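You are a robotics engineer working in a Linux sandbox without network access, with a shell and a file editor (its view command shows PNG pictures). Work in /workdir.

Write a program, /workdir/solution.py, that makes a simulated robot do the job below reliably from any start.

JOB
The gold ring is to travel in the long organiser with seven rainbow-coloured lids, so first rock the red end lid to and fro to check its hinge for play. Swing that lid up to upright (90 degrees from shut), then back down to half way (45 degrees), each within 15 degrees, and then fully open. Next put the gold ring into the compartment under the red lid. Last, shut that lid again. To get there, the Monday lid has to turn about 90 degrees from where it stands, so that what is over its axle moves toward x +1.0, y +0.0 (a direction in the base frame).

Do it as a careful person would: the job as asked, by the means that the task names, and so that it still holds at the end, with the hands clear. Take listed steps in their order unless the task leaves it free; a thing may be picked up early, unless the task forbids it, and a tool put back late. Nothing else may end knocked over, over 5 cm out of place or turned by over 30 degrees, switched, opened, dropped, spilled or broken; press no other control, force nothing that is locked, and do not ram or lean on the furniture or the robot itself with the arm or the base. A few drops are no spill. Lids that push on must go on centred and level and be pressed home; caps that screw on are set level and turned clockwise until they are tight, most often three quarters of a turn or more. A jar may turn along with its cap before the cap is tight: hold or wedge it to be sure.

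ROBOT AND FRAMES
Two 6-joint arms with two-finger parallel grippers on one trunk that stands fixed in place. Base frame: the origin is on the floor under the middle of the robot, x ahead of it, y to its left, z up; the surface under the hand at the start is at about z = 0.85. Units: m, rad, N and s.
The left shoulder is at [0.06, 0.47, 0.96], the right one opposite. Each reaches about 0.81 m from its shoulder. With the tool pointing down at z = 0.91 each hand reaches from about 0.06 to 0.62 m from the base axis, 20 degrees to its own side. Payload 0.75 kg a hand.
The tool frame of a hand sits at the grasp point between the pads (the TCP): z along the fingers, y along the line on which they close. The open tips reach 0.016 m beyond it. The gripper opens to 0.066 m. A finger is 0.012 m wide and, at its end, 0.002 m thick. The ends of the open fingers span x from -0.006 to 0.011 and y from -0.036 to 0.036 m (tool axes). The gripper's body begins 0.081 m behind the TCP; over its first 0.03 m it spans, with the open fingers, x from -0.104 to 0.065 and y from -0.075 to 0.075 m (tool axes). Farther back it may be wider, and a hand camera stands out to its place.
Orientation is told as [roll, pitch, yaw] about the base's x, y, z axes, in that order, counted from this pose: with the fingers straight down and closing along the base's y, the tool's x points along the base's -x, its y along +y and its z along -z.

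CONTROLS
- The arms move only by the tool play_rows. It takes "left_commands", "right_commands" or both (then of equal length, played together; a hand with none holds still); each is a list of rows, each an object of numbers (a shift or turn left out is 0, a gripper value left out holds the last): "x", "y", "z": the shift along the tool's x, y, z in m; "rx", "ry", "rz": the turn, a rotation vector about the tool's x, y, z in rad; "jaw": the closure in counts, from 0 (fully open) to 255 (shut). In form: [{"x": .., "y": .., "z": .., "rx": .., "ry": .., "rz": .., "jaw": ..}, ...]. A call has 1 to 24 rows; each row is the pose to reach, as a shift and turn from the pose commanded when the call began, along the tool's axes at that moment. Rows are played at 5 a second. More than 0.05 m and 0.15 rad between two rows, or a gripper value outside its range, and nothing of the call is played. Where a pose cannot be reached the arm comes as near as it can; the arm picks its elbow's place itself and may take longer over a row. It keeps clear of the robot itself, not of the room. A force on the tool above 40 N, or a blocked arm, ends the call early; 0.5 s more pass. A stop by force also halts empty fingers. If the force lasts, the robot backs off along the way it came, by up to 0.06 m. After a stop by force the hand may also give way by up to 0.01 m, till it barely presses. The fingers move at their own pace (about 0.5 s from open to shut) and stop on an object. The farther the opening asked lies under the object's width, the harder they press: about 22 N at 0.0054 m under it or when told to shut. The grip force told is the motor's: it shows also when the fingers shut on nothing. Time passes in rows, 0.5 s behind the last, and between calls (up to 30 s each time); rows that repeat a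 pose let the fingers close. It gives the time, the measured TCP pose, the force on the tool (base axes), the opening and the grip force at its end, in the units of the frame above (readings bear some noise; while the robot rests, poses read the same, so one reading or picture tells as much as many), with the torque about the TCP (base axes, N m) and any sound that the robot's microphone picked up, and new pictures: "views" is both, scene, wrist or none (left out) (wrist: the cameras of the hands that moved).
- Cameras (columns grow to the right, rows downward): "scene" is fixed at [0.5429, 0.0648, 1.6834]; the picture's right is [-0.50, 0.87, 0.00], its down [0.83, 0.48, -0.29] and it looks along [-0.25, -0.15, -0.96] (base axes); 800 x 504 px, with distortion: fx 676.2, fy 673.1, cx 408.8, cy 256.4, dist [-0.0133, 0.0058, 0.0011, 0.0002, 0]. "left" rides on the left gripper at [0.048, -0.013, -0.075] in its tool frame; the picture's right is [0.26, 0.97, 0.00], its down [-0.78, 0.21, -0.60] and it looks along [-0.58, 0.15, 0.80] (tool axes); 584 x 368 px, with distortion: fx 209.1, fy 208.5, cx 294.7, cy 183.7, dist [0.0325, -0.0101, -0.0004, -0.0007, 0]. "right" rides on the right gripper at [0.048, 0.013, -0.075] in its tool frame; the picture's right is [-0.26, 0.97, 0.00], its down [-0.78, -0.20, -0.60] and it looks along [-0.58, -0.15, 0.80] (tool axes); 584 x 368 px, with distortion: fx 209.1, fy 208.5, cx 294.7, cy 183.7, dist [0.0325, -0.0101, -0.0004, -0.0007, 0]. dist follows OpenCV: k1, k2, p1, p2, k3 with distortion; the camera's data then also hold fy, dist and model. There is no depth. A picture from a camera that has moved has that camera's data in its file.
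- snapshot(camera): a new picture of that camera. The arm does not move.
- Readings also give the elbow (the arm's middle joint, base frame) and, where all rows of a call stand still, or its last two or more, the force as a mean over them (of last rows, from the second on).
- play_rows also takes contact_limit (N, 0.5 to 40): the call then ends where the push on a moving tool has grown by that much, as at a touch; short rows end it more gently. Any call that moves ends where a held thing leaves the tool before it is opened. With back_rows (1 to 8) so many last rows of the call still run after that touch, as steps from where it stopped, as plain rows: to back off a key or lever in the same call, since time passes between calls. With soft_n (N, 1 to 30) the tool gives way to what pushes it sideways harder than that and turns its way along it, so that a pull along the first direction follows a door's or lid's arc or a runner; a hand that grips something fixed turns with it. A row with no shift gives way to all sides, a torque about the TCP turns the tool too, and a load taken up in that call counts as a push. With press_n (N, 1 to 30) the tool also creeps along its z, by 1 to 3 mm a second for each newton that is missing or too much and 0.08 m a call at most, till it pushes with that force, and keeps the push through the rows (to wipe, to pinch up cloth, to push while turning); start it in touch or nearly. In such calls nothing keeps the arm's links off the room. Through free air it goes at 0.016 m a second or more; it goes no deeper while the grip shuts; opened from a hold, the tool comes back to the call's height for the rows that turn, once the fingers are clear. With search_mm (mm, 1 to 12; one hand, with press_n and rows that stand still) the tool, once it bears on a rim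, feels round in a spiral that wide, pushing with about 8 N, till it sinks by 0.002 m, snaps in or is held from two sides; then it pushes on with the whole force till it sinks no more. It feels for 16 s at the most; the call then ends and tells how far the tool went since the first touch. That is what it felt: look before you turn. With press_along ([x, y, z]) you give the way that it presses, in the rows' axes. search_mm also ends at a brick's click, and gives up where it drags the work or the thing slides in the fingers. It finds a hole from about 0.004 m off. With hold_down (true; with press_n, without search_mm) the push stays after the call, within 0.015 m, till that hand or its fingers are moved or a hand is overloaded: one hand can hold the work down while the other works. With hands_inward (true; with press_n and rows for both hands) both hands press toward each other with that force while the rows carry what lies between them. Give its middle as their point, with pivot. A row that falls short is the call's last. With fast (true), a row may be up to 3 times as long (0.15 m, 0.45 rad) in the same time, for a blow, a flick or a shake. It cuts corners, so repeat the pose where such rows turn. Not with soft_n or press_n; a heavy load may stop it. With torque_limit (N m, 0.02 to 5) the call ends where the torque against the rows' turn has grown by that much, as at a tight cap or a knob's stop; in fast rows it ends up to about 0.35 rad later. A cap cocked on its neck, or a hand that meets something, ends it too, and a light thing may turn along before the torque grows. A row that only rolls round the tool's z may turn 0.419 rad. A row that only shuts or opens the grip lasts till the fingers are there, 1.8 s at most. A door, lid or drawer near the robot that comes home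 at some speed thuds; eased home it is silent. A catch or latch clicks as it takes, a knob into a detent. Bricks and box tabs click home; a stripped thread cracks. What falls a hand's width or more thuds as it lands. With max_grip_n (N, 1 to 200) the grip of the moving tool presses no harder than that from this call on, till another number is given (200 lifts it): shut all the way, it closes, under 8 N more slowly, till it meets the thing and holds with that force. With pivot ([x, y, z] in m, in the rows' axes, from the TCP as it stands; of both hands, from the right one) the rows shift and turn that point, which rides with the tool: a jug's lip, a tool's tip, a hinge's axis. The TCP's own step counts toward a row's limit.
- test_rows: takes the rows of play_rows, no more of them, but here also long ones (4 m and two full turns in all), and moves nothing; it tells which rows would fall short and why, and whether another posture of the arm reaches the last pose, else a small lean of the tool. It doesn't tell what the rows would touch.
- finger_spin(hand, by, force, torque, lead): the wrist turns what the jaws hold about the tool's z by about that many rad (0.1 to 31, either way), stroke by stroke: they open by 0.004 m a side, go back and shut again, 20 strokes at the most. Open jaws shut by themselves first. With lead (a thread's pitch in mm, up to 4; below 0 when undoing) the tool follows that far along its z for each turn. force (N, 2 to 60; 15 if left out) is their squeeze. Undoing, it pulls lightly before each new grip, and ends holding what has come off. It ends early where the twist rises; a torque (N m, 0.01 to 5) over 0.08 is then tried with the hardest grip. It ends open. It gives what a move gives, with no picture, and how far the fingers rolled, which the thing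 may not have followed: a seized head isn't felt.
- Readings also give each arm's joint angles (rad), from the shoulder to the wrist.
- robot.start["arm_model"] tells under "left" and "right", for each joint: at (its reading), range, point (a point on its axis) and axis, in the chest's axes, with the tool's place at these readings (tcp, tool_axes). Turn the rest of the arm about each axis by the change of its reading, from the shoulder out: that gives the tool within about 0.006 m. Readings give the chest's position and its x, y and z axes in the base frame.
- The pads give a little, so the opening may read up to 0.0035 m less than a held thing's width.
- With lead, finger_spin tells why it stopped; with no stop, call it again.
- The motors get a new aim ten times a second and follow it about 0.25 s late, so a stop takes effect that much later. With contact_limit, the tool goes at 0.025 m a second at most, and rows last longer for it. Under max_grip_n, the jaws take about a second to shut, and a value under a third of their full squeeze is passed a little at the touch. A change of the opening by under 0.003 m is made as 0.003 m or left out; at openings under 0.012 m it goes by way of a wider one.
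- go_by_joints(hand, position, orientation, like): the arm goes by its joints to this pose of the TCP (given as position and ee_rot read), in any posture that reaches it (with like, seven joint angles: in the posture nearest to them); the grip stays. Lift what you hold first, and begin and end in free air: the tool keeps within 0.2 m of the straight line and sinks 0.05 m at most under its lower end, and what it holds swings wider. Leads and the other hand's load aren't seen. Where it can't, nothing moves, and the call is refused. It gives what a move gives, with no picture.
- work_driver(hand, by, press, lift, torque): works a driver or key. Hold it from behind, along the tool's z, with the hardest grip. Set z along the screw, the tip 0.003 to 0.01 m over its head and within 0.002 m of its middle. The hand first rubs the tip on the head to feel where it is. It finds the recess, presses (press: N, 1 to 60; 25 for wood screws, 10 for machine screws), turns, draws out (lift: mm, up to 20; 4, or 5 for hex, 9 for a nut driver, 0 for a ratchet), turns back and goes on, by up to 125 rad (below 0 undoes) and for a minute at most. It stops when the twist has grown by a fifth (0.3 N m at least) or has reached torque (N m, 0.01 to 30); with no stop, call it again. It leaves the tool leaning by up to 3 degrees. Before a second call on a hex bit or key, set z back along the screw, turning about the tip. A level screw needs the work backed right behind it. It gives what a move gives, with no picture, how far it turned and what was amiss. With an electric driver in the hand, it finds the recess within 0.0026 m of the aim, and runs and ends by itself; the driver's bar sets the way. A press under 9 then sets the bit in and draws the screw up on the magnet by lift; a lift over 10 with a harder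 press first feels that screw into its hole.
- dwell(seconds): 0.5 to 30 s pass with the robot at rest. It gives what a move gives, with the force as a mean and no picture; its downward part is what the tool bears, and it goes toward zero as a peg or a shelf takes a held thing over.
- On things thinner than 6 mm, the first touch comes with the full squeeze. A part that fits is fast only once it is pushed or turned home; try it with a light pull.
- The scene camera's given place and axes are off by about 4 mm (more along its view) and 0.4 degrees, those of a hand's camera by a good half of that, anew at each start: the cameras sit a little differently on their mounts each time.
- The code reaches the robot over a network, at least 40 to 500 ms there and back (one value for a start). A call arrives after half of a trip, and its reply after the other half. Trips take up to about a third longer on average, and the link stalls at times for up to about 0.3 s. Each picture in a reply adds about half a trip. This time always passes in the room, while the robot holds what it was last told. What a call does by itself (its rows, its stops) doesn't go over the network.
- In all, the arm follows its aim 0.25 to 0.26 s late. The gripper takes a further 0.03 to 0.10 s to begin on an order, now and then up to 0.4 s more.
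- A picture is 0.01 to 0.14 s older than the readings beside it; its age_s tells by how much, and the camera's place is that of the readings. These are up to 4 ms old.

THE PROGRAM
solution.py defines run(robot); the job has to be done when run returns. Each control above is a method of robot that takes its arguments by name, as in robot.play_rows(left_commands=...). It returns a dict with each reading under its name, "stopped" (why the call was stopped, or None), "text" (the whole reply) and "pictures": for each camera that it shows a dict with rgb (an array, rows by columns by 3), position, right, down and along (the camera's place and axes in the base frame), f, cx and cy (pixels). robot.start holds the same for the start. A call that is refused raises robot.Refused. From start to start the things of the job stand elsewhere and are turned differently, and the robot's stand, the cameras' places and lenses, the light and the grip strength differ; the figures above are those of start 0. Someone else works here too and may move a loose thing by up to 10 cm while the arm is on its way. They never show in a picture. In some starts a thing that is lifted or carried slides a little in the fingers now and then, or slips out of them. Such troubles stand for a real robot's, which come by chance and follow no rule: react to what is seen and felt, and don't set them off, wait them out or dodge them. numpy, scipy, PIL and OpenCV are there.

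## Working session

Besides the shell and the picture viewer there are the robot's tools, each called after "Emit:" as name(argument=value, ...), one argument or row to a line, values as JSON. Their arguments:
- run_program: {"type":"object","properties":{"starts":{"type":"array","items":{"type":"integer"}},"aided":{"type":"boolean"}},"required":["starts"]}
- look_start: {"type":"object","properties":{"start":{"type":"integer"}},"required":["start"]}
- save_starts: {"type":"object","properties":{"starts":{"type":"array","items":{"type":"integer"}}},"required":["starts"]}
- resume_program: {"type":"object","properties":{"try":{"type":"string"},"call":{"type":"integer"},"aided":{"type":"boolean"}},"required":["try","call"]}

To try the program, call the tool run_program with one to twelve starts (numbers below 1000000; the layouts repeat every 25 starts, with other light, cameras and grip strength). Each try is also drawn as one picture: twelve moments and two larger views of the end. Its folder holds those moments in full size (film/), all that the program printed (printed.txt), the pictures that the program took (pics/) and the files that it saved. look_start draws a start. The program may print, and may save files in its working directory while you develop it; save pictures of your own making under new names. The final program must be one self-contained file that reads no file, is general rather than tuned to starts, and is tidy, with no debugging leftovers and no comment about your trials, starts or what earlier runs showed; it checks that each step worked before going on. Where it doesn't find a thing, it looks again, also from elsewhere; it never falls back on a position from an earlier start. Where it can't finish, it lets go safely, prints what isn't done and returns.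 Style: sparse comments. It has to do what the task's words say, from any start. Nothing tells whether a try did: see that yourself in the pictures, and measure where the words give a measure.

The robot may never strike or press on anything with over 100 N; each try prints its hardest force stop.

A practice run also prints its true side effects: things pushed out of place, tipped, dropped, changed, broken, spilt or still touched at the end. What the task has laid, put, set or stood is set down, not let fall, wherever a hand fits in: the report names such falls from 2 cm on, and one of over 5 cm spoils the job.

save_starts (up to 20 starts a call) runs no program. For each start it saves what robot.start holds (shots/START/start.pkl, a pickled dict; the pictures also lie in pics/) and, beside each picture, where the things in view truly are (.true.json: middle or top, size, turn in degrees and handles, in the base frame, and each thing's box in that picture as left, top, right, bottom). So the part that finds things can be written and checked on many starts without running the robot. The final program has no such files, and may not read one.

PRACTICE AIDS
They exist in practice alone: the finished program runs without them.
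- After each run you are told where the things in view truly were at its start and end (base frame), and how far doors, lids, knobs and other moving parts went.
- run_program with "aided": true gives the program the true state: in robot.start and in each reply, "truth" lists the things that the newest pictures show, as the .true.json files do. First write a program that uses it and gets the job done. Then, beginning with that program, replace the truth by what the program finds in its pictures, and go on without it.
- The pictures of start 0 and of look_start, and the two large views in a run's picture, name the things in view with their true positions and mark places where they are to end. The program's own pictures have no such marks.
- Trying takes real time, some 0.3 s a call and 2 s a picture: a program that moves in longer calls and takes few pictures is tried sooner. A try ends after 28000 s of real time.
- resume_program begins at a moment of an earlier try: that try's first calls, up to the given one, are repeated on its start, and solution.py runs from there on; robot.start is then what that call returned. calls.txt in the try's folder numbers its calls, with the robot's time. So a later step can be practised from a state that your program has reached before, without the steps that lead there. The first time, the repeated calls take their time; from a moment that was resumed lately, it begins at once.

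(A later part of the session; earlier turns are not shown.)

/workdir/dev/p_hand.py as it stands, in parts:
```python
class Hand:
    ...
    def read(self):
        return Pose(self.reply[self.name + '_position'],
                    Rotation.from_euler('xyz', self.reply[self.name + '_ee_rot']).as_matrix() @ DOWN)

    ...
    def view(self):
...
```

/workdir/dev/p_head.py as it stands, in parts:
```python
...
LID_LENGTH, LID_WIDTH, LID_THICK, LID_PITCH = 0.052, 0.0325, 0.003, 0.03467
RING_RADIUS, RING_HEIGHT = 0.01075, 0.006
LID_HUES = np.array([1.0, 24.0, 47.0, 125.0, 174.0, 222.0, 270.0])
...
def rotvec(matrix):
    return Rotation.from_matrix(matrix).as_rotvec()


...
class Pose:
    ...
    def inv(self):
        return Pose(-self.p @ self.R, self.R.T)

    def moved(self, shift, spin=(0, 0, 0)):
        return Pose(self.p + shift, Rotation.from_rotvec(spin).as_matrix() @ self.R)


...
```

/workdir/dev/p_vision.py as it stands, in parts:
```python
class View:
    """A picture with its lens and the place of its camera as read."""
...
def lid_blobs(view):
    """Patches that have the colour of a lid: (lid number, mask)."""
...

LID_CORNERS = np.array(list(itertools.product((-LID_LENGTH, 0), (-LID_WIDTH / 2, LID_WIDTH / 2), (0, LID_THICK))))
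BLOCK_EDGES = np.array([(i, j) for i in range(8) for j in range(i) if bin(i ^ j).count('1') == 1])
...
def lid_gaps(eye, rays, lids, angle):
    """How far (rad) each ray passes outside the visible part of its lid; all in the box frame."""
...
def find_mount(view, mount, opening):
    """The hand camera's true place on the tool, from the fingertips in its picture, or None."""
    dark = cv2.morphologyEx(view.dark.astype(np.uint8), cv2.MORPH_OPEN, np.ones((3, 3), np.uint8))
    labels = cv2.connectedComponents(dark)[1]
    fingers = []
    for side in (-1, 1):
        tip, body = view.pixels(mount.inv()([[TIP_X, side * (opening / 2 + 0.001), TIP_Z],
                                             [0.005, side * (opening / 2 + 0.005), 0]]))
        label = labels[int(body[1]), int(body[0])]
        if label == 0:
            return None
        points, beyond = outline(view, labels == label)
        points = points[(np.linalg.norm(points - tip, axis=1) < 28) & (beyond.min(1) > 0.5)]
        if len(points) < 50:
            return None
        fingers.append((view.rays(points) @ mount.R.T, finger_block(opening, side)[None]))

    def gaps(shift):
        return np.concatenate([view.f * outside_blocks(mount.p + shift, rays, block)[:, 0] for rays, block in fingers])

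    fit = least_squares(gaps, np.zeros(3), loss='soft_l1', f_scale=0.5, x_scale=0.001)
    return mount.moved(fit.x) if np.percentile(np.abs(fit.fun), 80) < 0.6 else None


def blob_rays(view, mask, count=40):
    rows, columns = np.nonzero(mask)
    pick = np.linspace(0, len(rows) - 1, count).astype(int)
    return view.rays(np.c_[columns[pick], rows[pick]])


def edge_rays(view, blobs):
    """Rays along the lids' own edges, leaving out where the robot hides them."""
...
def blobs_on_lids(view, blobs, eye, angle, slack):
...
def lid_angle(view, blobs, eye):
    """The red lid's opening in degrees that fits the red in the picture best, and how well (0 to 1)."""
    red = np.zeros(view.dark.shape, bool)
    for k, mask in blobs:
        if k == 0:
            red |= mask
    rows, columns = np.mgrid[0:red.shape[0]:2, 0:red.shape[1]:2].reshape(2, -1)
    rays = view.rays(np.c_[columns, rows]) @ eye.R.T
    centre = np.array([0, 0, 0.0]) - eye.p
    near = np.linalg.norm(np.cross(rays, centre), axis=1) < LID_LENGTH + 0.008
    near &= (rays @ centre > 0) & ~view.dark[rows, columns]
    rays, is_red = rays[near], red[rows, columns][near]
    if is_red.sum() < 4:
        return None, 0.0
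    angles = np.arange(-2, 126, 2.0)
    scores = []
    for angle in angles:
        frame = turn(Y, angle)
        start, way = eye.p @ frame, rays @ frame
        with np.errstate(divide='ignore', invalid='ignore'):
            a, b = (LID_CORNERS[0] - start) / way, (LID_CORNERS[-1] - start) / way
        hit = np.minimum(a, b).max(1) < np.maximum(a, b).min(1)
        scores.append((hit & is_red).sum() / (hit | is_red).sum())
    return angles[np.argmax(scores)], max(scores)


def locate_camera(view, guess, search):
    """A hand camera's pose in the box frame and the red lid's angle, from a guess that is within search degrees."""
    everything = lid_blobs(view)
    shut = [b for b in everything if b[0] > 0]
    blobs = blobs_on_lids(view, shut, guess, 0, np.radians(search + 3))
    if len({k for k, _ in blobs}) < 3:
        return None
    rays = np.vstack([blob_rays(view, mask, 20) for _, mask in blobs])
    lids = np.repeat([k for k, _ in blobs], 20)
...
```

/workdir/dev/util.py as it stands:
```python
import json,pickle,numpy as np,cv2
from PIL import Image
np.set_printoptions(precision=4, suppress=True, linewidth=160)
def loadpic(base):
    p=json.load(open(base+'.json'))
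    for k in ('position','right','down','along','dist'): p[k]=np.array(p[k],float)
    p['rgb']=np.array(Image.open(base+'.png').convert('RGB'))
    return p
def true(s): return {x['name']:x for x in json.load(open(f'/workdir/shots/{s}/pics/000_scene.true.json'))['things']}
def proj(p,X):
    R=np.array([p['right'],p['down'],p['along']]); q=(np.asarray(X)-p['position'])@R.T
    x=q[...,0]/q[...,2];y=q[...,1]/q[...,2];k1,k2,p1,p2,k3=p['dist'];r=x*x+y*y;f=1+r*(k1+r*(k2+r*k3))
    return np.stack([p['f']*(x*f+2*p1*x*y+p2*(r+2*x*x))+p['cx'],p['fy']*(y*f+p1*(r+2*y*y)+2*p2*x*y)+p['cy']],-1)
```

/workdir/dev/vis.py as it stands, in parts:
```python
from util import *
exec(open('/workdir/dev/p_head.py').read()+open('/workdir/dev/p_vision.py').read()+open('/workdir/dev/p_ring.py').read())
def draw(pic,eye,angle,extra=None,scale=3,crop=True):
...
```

View /workdir/pics/v.png

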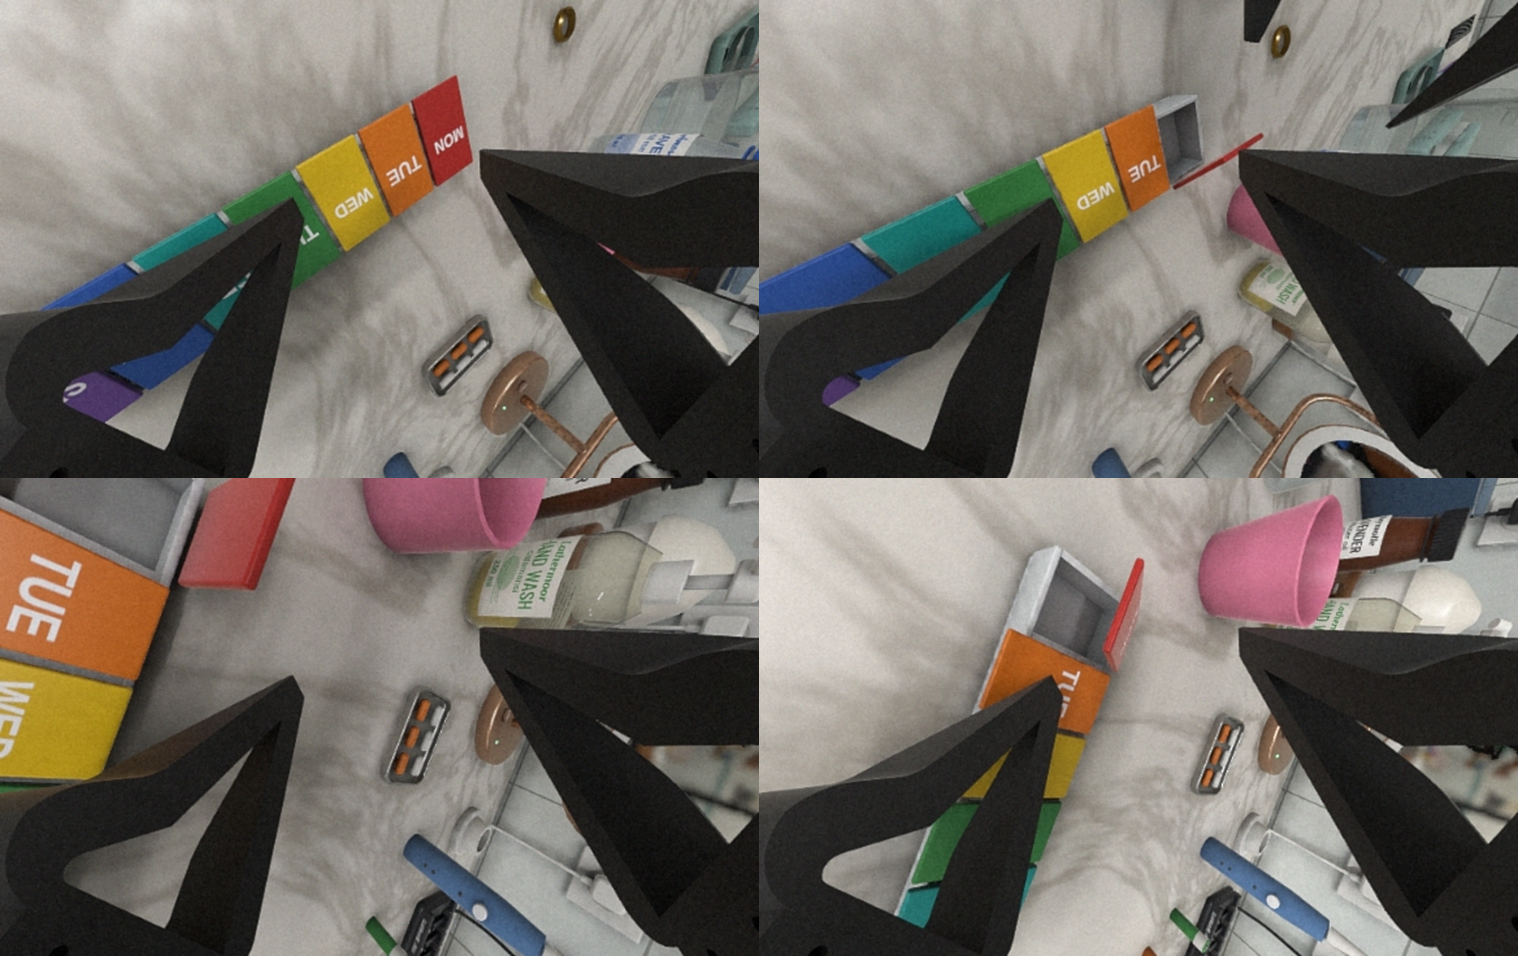

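```bash
cd /workdir/dev; cp p_vision.py p_vision_old.py; python3 - <<'E'
s=open('p_vision.py').read()
i=s.index('def locate_camera')
s=s[:i]+'''def robust_fit(gaps, start, spread, scale):
    """Fits unknowns that are about spread from zero to gaps in pixels, of which some are strays."""
    def residuals(v):
        gap = gaps(v) / scale
        return np.r_[np.sign(gap) * np.sqrt(np.log1p(gap ** 2)) * scale, 2 * v / spread]

    return least_squares(residuals, start, x_scale=spread, max_nfev=25).x


def locate_tool(view, guess, mount, doubt):
    """The tool's pose in the box frame and the red lid's angle (None if unseen), or None.

    doubt: how far the guess may be off sideways and upward (m), in tilt and in yaw (degrees).
    """
    everything = lid_blobs(view)
    red, shut = [b for b in everything if b[0] == 0], [b for b in everything if b[0] > 0]
    spread = np.r_[doubt[0], doubt[0], doubt[1], np.radians([doubt[2], doubt[2], doubt[3], 30])]

    def eye(v):
        return guess.moved(v[:3], v[3:6]) * mount

    v = np.zeros(7)
    blobs = blobs_on_lids(view, shut, eye(v), 0, 0.08 + 15 * doubt[0])
    if len({k for k, _ in blobs}) < 2:
        return None
    rays = np.vstack([blob_rays(view, mask, 20) for _, mask in blobs])
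    lids = np.repeat([k for k, _ in blobs], 20)
    weights = np.repeat([min(mask.sum(), 300) for _, mask in blobs], 20)

    def overlap(v):
        gaps = lid_gaps(eye(v).p, rays @ eye(v).R.T, lids, 0).clip(0)
        return weights @ np.exp(-(gaps / 0.03) ** 2) * (1 - np.linalg.norm(v))

    shifts = np.arange(-2, 2.01, 0.004 / doubt[0]) * doubt[0]
    v = max((np.r_[a, b, v[2:]] for a in shifts for b in shifts), key=overlap)
    angle = None
    for slack, scale in ((0.06, 3.0), (0.015, 1.0), (0.015, 0.5)):
        blobs = blobs_on_lids(view, shut, eye(v), 0, slack)
        if scale < 3:
            angle = lid_angle(view, red, eye(v)) if angle is None else angle
        if angle is not None:
            blobs += blobs_on_lids(view, red, eye(v), angle + np.degrees(v[6]), 0.04)
        rays, lids = edge_rays(view, blobs)
        if len(rays) < 50 or len(set(lids)) < (2 if doubt[2] < 2 else 3):
            return None

        def gaps(v):
            camera = eye(v)
            return view.f * lid_gaps(camera.p, rays @ camera.R.T, lids, (angle or 0) + np.degrees(v[6])) - EDGE_BIAS

        v = robust_fit(gaps, v, spread, scale)
    good = np.mean(np.abs(gaps(v)) < 1.0)
    locate_tool.debug = good, rays, lids, v
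    if good < 0.45:
        return None
    return guess.moved(v[:3], v[3:6]), angle + np.degrees(v[6]) if (lids == 0).sum() > 15 else None
'''
s=s.replace('''LID_CORNERS = np.array(list(itertools.product((-LID_LENGTH, 0), (-LID_WIDTH / 2, LID_WIDTH / 2), (0, LID_THICK))))''','''LID_CORNERS = np.array(list(itertools.product((-0.0524, -0.001), (-0.016, 0.016), (0.0012, 0.003))))''')
s=s.replace('''    """The red lid's opening in degrees that fits the red in the picture best, and how well (0 to 1)."""
    red = np.zeros(view.dark.shape, bool)
    for k, mask in blobs:
        if k == 0:
            red |= mask
''','''    """The red lid's opening in degrees that fits the red patches best, or None."""
    red = np.zeros(view.dark.shape, bool)
    for _, mask in blobs:
        red |= mask
''').replace('''    centre = np.array([0, 0, 0.0]) - eye.p
    near = np.linalg.norm(np.cross(rays, centre), axis=1) < LID_LENGTH + 0.008
    near &= (rays @ centre > 0) & ~view.dark[rows, columns]''','''    near = np.linalg.norm(np.cross(rays, eye.p), axis=1) < LID_LENGTH + 0.008
    near &= (rays @ eye.p < 0) & ~view.dark[rows, columns]''').replace("return None, 0.0","return None").replace("return angles[np.argmax(scores)], max(scores)","return angles[np.argmax(scores)] if max(scores) > 0.3 else None")
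open('p_vision.py','w').write(s)
h=open('p_head.py').read()
h=h.replace("RING_RADIUS,","EDGE_BIAS = 0.4\nRING_RADIUS,")
open('p_head.py','w').write(h)
E
cat > l2.py <<'E'
from vis import *
import sys,time
for run in ('017_start0','017_start17'):
  LK=pickle.load(open(f'/workdir/runs/{run}/looks.pkl','rb')); last=None
  for i,l in enumerate(LK):
    v=View(l['pic']); mount=Pose(*l['mount']); g=Pose(*l['guess'])*mount.inv(); t=time.time()
    out=[]
    for doubt in ((0.012,0.006,4,4),(0.005,0.0015,0.8,2))[:1 if l['search']==8 else 2]:
        r=locate_tool(v,g,mount,doubt)
        out.append('fail' if r is None else '%s %s ang %s good %.2f'%(np.round((r[0].p-g.p)*1e3,1),np.round(np.degrees(rotvec(r[0].R@g.R.T)),1),r[1] and round(r[1],1),locate_tool.debug[0]))
    print(i,l['tag'],' | '.join(out),'truth',l['truth'][0],'%.1fs'%(time.time()-t))
E
python3 l2.py
```

```text
0 hold [-1.4 -0.7 -2.4] [-1.3  3.7 -4.6] ang 0.1 good 0.91 truth -0.0 0.3s
1 hook high [-11.9 -10.3   1.2] [ 4.  -1.9 -2.2] ang 0.4 good 0.79 truth -0.0 0.2s
2 hook mid [ 0. -0.  0.] [-0.  0.  0.] ang -0.0 good 0.65 | [ 1.1 -0.9 -0.1] [-0.   0.6 -0.1] ang 0.3 good 0.69 truth -0.0 0.5s
3 hook low [-0. -0. -0.] [ 0.  0. -0.] ang 0.0 good 0.61 | [ 0.7 -1.4 -0.4] [-0.   0.4 -0.2] ang 0.5 good 0.71 truth -0.0 0.5s
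4 popped [ 0. -0.  0.] [-0. -0.  0.] ang 58.0 good 0.66 | [-0.6  0.1  0.7] [-0.2 -0.1  0. ] ang 58.1 good 0.70 truth 57.9 0.5s
5 raised [-0. -0.  0.] [0. 0. 0.] ang 58.0 good 0.68 | [-0.2  0.1 -0.6] [-0.3 -0.1 -0.1] ang 58.0 good 0.82 truth 57.9 0.5s
6 let go [ 5.6  0.1 -0.2] [-0.2  0.8  0.4] ang 57.8 good 0.87 truth 57.9 0.3s
7 turned [ 0.3 -0.5  0.8] [-0.2 -0.9 -0.1] ang 58.5 good 0.80 truth 57.9 0.2s
8 aside [-0.  0.  0.] [0. 0. 0.] ang 58.0 good 0.57 | [ 0.5  1.1 -0.7] [-0.1  0.1 -0.2] ang 58.4 good 0.81 truth 57.9 0.4s
9 at 90 [-0. -0.  0.] [0. 0. 0.] ang 94.0 good 0.70 | [-0.8 -0.3  0.3] [0.3 0.2 0.3] ang 93.9 good 0.91 truth 93.8 0.4s
10 off [-0. -0.  0.] [-0.  0. -0.] ang 96.0 good 0.59 | [-0.1 -0.1 -0.8] [-0.3  0.3 -0.6] ang 95.1 good 0.78 truth 94.3 0.5s
11 aside fail | [-0.4  0.1 -0.2] [0.5 0.1 0. ] ang 94.9 good 0.79 truth 94.3 0.5s
12 at 45 [ 0.3 -0.5  1.8] [-1.4 -1.8 -0.8] ang 46.2 good 0.75 | [ 2.1 -0.8  1.7] [-1.1 -0.1 -0.8] ang 47.6 good 0.75 truth 45.7 0.5s
13 off [-0. -0.  0.] [0. 0. 0.] ang 46.0 good 0.54 | [-0.6  0.5 -1.6] [-0.7  0.  -0.2] ang 45.2 good 0.80 truth 45.7 0.4s
14 aside fail | [-1.6 -0.3  0.3] [ 0.  -0.2 -0.1] ang 45.2 good 0.81 truth 45.7 0.4s
15 at 120 [-3.3  0.4 -0.3] [-0.4 -1.2  0.1] ang 122.0 good 0.92 | [-2.2  0.3 -0.7] [-0.3 -0.3  0. ] ang 123.0 good 0.92 truth 120.0 0.5s
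16 off fail | [-0.7 -0.1  0.2] [-0.1  0.9  0.4] ang 118.2 good 0.71 truth 120.0 0.5s
17 aside fail | [-1.1 -0.2 -0.8] [ 0.1  0.  -0.9] ang 124.0 good 0.90 truth 120.0 0.3s
18 at 20 [  2.1 -14.    1.7] [-0.3 -2.7 -3.5] ang 17.1 good 0.89 | [  3.1 -14.    1.9] [-0.2 -1.6 -3.4] ang 18.1 good 0.90 truth 18.2 0.5s
19 down [-0. -0. -0.] [0. 0. 0.] ang 4.0 good 0.88 | [-0.  -0.4 -0.3] [ 0.3 -0.   0.2] ang 4.3 good 0.90 truth 4.3 0.4s
20 end [-0.2 -4.3 -0.3] [-0.3  1.2  1.8] ang 0.6 good 0.82 | [-1.4 -4.2 -0.3] [-0.4  0.3  1.9] ang 0.2 good 0.82 truth -0.0 0.4s
0 hold fail truth -0.0 0.2s
1 hook high [-3.4  7.7  1.9] [-2.2  2.1  4.4] ang 0.5 good 0.72 truth -0.0 0.3s
2 hook mid [2.6 0.7 0.6] [-0.3  0.3 -0.1] ang 1.0 good 0.71 | [2.5 0.6 0.5] [-0.3  0.1 -0. ] ang 0.9 good 0.71 truth 0.0 0.6s
3 hook low [-0. -0. -0.] [0. 0. 0.] ang 2.0 good 0.52 | [-0.6 -1.2 -1.1] [-0.  -0.3  0.5] ang 0.8 good 0.68 truth -0.0 0.4s
4 popped [-0.3  0.  -2.9] [-1.2 -0.9 -0.8] ang 45.4 good 0.71 | [-0.9  0.2 -0.7] [-0.5  0.  -0.3] ang 46.8 good 0.71 truth 45.0 0.6s
5 raised [-0. -0.  0.] [0. 0. 0.] ang 46.0 good 0.71 | [-0.4  2.2 -0.4] [-0.5 -0.1 -0. ] ang 45.4 good 0.68 truth 45.0 0.4s
6 let go [ -3.4 -18.4  -0.1] [0.1 0.3 1.2] ang 44.9 good 0.80 truth 45.0 0.3s
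7 turned [-0.   7.5  4.4] [ 3.  -0.8  3.1] ang 45.5 good 0.76 truth 45.0 0.2s
8 aside [ 2.7 -0.6  1.5] [-1.9  1.1 -0.8] ang 46.6 good 0.80 | [ 1.6 -2.   1.3] [-1.3  0.2 -0.2] ang 45.6 good 0.76 truth 45.0 0.4s
9 at 90 [-1.2  1.9 -4.5] [ 1.2 -1.   0.6] ang 93.9 good 0.84 | [-0.4  2.2 -3.9] [ 1.  -0.2  0.2] ang 95.5 good 0.85 truth 92.4 0.5s
10 off fail | [-1.3 -0.3  1. ] [-1.2  0.4 -0.1] ang 95.7 good 0.79 truth 94.2 0.3s
11 aside fail | fail truth 94.2 0.1s
12 at 45 fail | [2.5 1.5 0.7] [-0.5  0.  -0.8] ang 38.8 good 0.77 truth 39.2 0.4s
13 off fail | [-0.9  1.  -0.1] [-0.3  0.6 -0.1] ang 39.2 good 0.88 truth 38.8 0.3s
14 aside fail | [-1.3 -1.6  0.8] [-0.2  0.2 -0.3] ang 39.4 good 0.65 truth 38.8 0.4s
15 at 120 [-13.9   1.3 -12.6] [-4.4 -7.4  2.1] ang 123.2 good 0.77 | [-8.6 -1.4 -4.7] [ 0.7 -0.4  1.8] ang 121.1 good 0.48 truth 120.0 0.6s
16 off fail | [-11.4   1.7   1. ] [-0.2  0.8  2.2] ang 113.5 good 0.69 truth 119.9 0.3s
17 aside fail | fail truth 119.9 0.1s
18 at 20 [1.  4.6 1. ] [1.4 7.5 2.4] ang 16.5 good 0.80 | [-5.5  5.4 -0.8] [0.3 1.4 1.7] ang 9.9 good 0.57 truth 17.9 0.6s
19 down [0. 0. 0.] [0. 0. 0.] ang 2.0 good 0.50 | [ 1.3 -0.9 -0.1] [ 0.9 -0.2  0.6] ang 4.9 good 0.76 truth 4.4 0.4s
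20 end [  3.5  -5.2 -31.7] [-7.9 -5.2  1.6] ang 0.1 good 0.75 | fail truth 0.0 0.6s
```

```bash
cd /workdir/dev; python3 - <<'E'
s=open('p_vision.py').read()
s=s.replace('''    def residuals(v):
        gap = gaps(v) / scale
        return np.r_[np.sign(gap) * np.sqrt(np.log1p(gap ** 2)) * scale, 2 * v / spread]

    return least_squares(residuals, start, x_scale=spread, max_nfev=25).x
''','''    def residuals(step):
        gap = gaps(start + step * spread) / scale
        return np.r_[np.sign(gap) * np.sqrt(np.log1p(gap ** 2)) * scale, 2 * (start / spread + step)]

    return start + spread * least_squares(residuals, np.zeros(len(start)), max_nfev=25).x
''')
s=s.replace("    shifts = np.arange(-2, 2.01, 0.004 / doubt[0]) * doubt[0]\n","    shifts = np.arange(-2.5 * doubt[0], 2.51 * doubt[0], 0.004)\n")
open('p_vision.py','w').write(s)
E
python3 l2.py | cut -c1-150
```

```text
0 hold [-1.4 -0.7 -2.4] [-1.3  3.7 -4.6] ang 0.1 good 0.91 truth -0.0 0.3s
1 hook high [-11.9 -10.3   1.2] [ 4.  -1.9 -2.2] ang 0.4 good 0.79 truth -0.0 0.3s
2 hook mid [ 0.9 -0.8  0.7] [ 0.1  1.1 -0.1] ang 0.6 good 0.70 | [ 1.1 -0.9 -0.1] [-0.   0.6 -0.1] ang 0.3 good 0.69 truth -0.0 0.5s
3 hook low [ 0.9 -1.4 -0.3] [-0.   0.5 -0.3] ang 0.7 good 0.72 | [ 0.7 -1.4 -0.4] [-0.   0.4 -0.2] ang 0.5 good 0.71 truth -0.0 0.6s
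4 popped [-0.7  0.2  0.8] [-0.1 -0.1  0.1] ang 58.2 good 0.69 | [-0.6  0.1  0.7] [-0.2 -0.1  0. ] ang 58.1 good 0.70 truth 57.9 0.5s
5 raised [-0.2 -0.  -1.2] [-0.5 -0.4 -0.2] ang 57.6 good 0.82 | [-0.2  0.1 -0.6] [-0.3 -0.1 -0.1] ang 58.0 good 0.82 truth 57.9 0.5s
6 let go [ 5.6  0.1 -0.2] [-0.2  0.8  0.4] ang 57.8 good 0.87 truth 57.9 0.3s
7 turned [ 0.3 -0.5  0.8] [-0.2 -0.9 -0.1] ang 58.5 good 0.80 truth 57.9 0.2s
8 aside [ 0.6  1.4 -1.2] [-0.4  0.  -0.3] ang 58.1 good 0.80 | [ 0.5  1.1 -0.7] [-0.1  0.1 -0.2] ang 58.4 good 0.81 truth 57.9 0.4s
9 at 90 [-0.1 -0.4  0.2] [0.4 0.8 0.3] ang 94.5 good 0.92 | [-0.8 -0.3  0.3] [0.3 0.2 0.3] ang 93.9 good 0.91 truth 93.8 0.4s
10 off [ 0.9  0.1 -1.3] [-0.5  1.  -0.7] ang 95.5 good 0.78 | [-0.1 -0.1 -0.8] [-0.3  0.3 -0.6] ang 95.1 good 0.78 truth 94.3 0.5s
11 aside [ 0.6 -0.5 -0.8] [1.  0.9 0.1] ang 95.9 good 0.81 | [-0.4  0.1 -0.2] [0.5 0.1 0. ] ang 94.9 good 0.79 truth 94.3 0.7s
12 at 45 [ 0.3 -0.5  1.8] [-1.4 -1.8 -0.8] ang 46.2 good 0.75 | [ 2.1 -0.8  1.7] [-1.1 -0.1 -0.8] ang 47.6 good 0.75 truth 45.7 0.5s
13 off [-0.4  0.8 -2. ] [-1.   0.1 -0.3] ang 45.3 good 0.79 | [-0.6  0.5 -1.6] [-0.7  0.  -0.2] ang 45.2 good 0.80 truth 45.7 0.5s
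14 aside [-1.8 -0.4  0.3] [ 0.1 -0.4 -0. ] ang 45.0 good 0.82 | [-1.6 -0.3  0.3] [ 0.  -0.2 -0.1] ang 45.2 good 0.81 truth 45.7 0.5s
15 at 120 [-3.3  0.4 -0.3] [-0.4 -1.2  0.1] ang 122.0 good 0.92 | [-2.2  0.3 -0.7] [-0.3 -0.3  0. ] ang 123.0 good 0.92 truth 120.0 0.5s
16 off [ 3.3 -0.1 -1.6] [0.1 4.3 0.4] ang 121.5 good 0.79 | [-0.7 -0.1  0.2] [-0.1  0.9  0.4] ang 118.2 good 0.71 truth 120.0 0.6s
17 aside fail | [-1.1 -0.2 -0.8] [ 0.1  0.  -0.9] ang 124.0 good 0.90 truth 120.0 0.3s
18 at 20 [  2.1 -14.    1.7] [-0.3 -2.7 -3.5] ang 17.1 good 0.89 | [  3.1 -14.    1.9] [-0.2 -1.6 -3.4] ang 18.1 good 0.90 truth 18.2 0.5s
19 down [-0.3 -0.5 -0.1] [ 0.5 -0.1  0.4] ang 4.0 good 0.90 | [-0.  -0.4 -0.3] [ 0.3 -0.   0.2] ang 4.3 good 0.90 truth 4.3 0.5s
20 end [-0.2 -4.3 -0.3] [-0.3  1.2  1.8] ang 0.6 good 0.82 | [-1.4 -4.2 -0.3] [-0.4  0.3  1.9] ang 0.2 good 0.82 truth -0.0 0.4s
0 hold [ 0.9 -1.9  5.7] [ 1.8  1.3 -0.6] ang 0.1 good 0.87 truth -0.0 0.3s
1 hook high [-3.4  7.7  1.9] [-2.2  2.1  4.4] ang 0.5 good 0.72 truth -0.0 0.3s
2 hook mid [2.6 0.7 0.6] [-0.3  0.3 -0.1] ang 1.0 good 0.71 | [2.5 0.6 0.5] [-0.3  0.1 -0. ] ang 0.9 good 0.71 truth 0.0 0.6s
3 hook low [-0.3 -1.4 -1.5] [-0.2 -0.5  0.4] ang 0.7 good 0.68 | [-0.6 -1.2 -1.1] [-0.  -0.3  0.5] ang 0.8 good 0.68 truth -0.0 0.6s
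4 popped [-0.3  0.  -2.9] [-1.2 -0.9 -0.8] ang 45.4 good 0.71 | [-0.9  0.2 -0.7] [-0.5  0.  -0.3] ang 46.8 good 0.71 truth 45.0 0.7s
5 raised [-0.4  2.2 -1.1] [-0.7 -0.5 -0.2] ang 45.0 good 0.68 | [-0.4  2.2 -0.4] [-0.5 -0.1 -0. ] ang 45.4 good 0.68 truth 45.0 0.6s
6 let go [ -3.4 -18.4  -0.1] [0.1 0.3 1.2] ang 44.9 good 0.80 truth 45.0 0.3s
7 turned [-0.   7.5  4.4] [ 3.  -0.8  3.1] ang 45.5 good 0.76 truth 45.0 0.3s
8 aside [ 2.7 -0.6  1.5] [-1.9  1.1 -0.8] ang 46.6 good 0.80 | [ 1.6 -2.   1.3] [-1.3  0.2 -0.2] ang 45.6 good 0.76 truth 45.0 0.5s
9 at 90 [-1.2  1.9 -4.5] [ 1.2 -1.   0.6] ang 93.9 good 0.84 | [-0.4  2.2 -3.9] [ 1.  -0.2  0.2] ang 95.5 good 0.85 truth 92.4 0.6s
10 off fail | [-1.3 -0.3  1. ] [-1.2  0.4 -0.1] ang 95.7 good 0.79 truth 94.2 0.3s
11 aside fail | fail truth 94.2 0.1s
12 at 45 [3.2 2.2 0.4] [-1.5  0.4 -1.5] ang 39.3 good 0.78 | [2.5 1.5 0.7] [-0.5  0.  -0.8] ang 38.8 good 0.77 truth 39.2 0.5s
13 off fail | [-0.9  1.  -0.1] [-0.3  0.6 -0.1] ang 39.2 good 0.88 truth 38.8 0.3s
14 aside [-4.  -1.  10.9] [ 3.6  0.2 -0.5] ang 42.9 good 0.65 | [-1.3 -1.6  0.8] [-0.2  0.2 -0.3] ang 39.4 good 0.65 truth 38.8 0.6s
15 at 120 [-13.9   1.3 -12.6] [-4.4 -7.4  2.1] ang 123.2 good 0.77 | [-8.6 -1.4 -4.7] [ 0.7 -0.4  1.8] ang 121.1 good 0.48 truth 120.0 0.6s
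16 off fail | [-11.4   1.7   1. ] [-0.2  0.8  2.2] ang 113.5 good 0.69 truth 119.9 0.4s
17 aside fail | fail truth 119.9 0.1s
18 at 20 [1.  4.6 1. ] [1.4 7.5 2.4] ang 16.5 good 0.80 | [-5.5  5.4 -0.8] [0.3 1.4 1.7] ang 9.9 good 0.57 truth 17.9 0.6s
19 down [ 1.  -1.3  0.3] [ 1.3 -0.2  0.9] ang 4.8 good 0.74 | [ 1.3 -0.9 -0.1] [ 0.9 -0.2  0.6] ang 4.9 good 0.76 truth 4.4 0.6s
20 end [  3.5  -5.2 -31.7] [-7.9 -5.2  1.6] ang 0.1 good 0.75 | fail truth 0.0 0.7s
```

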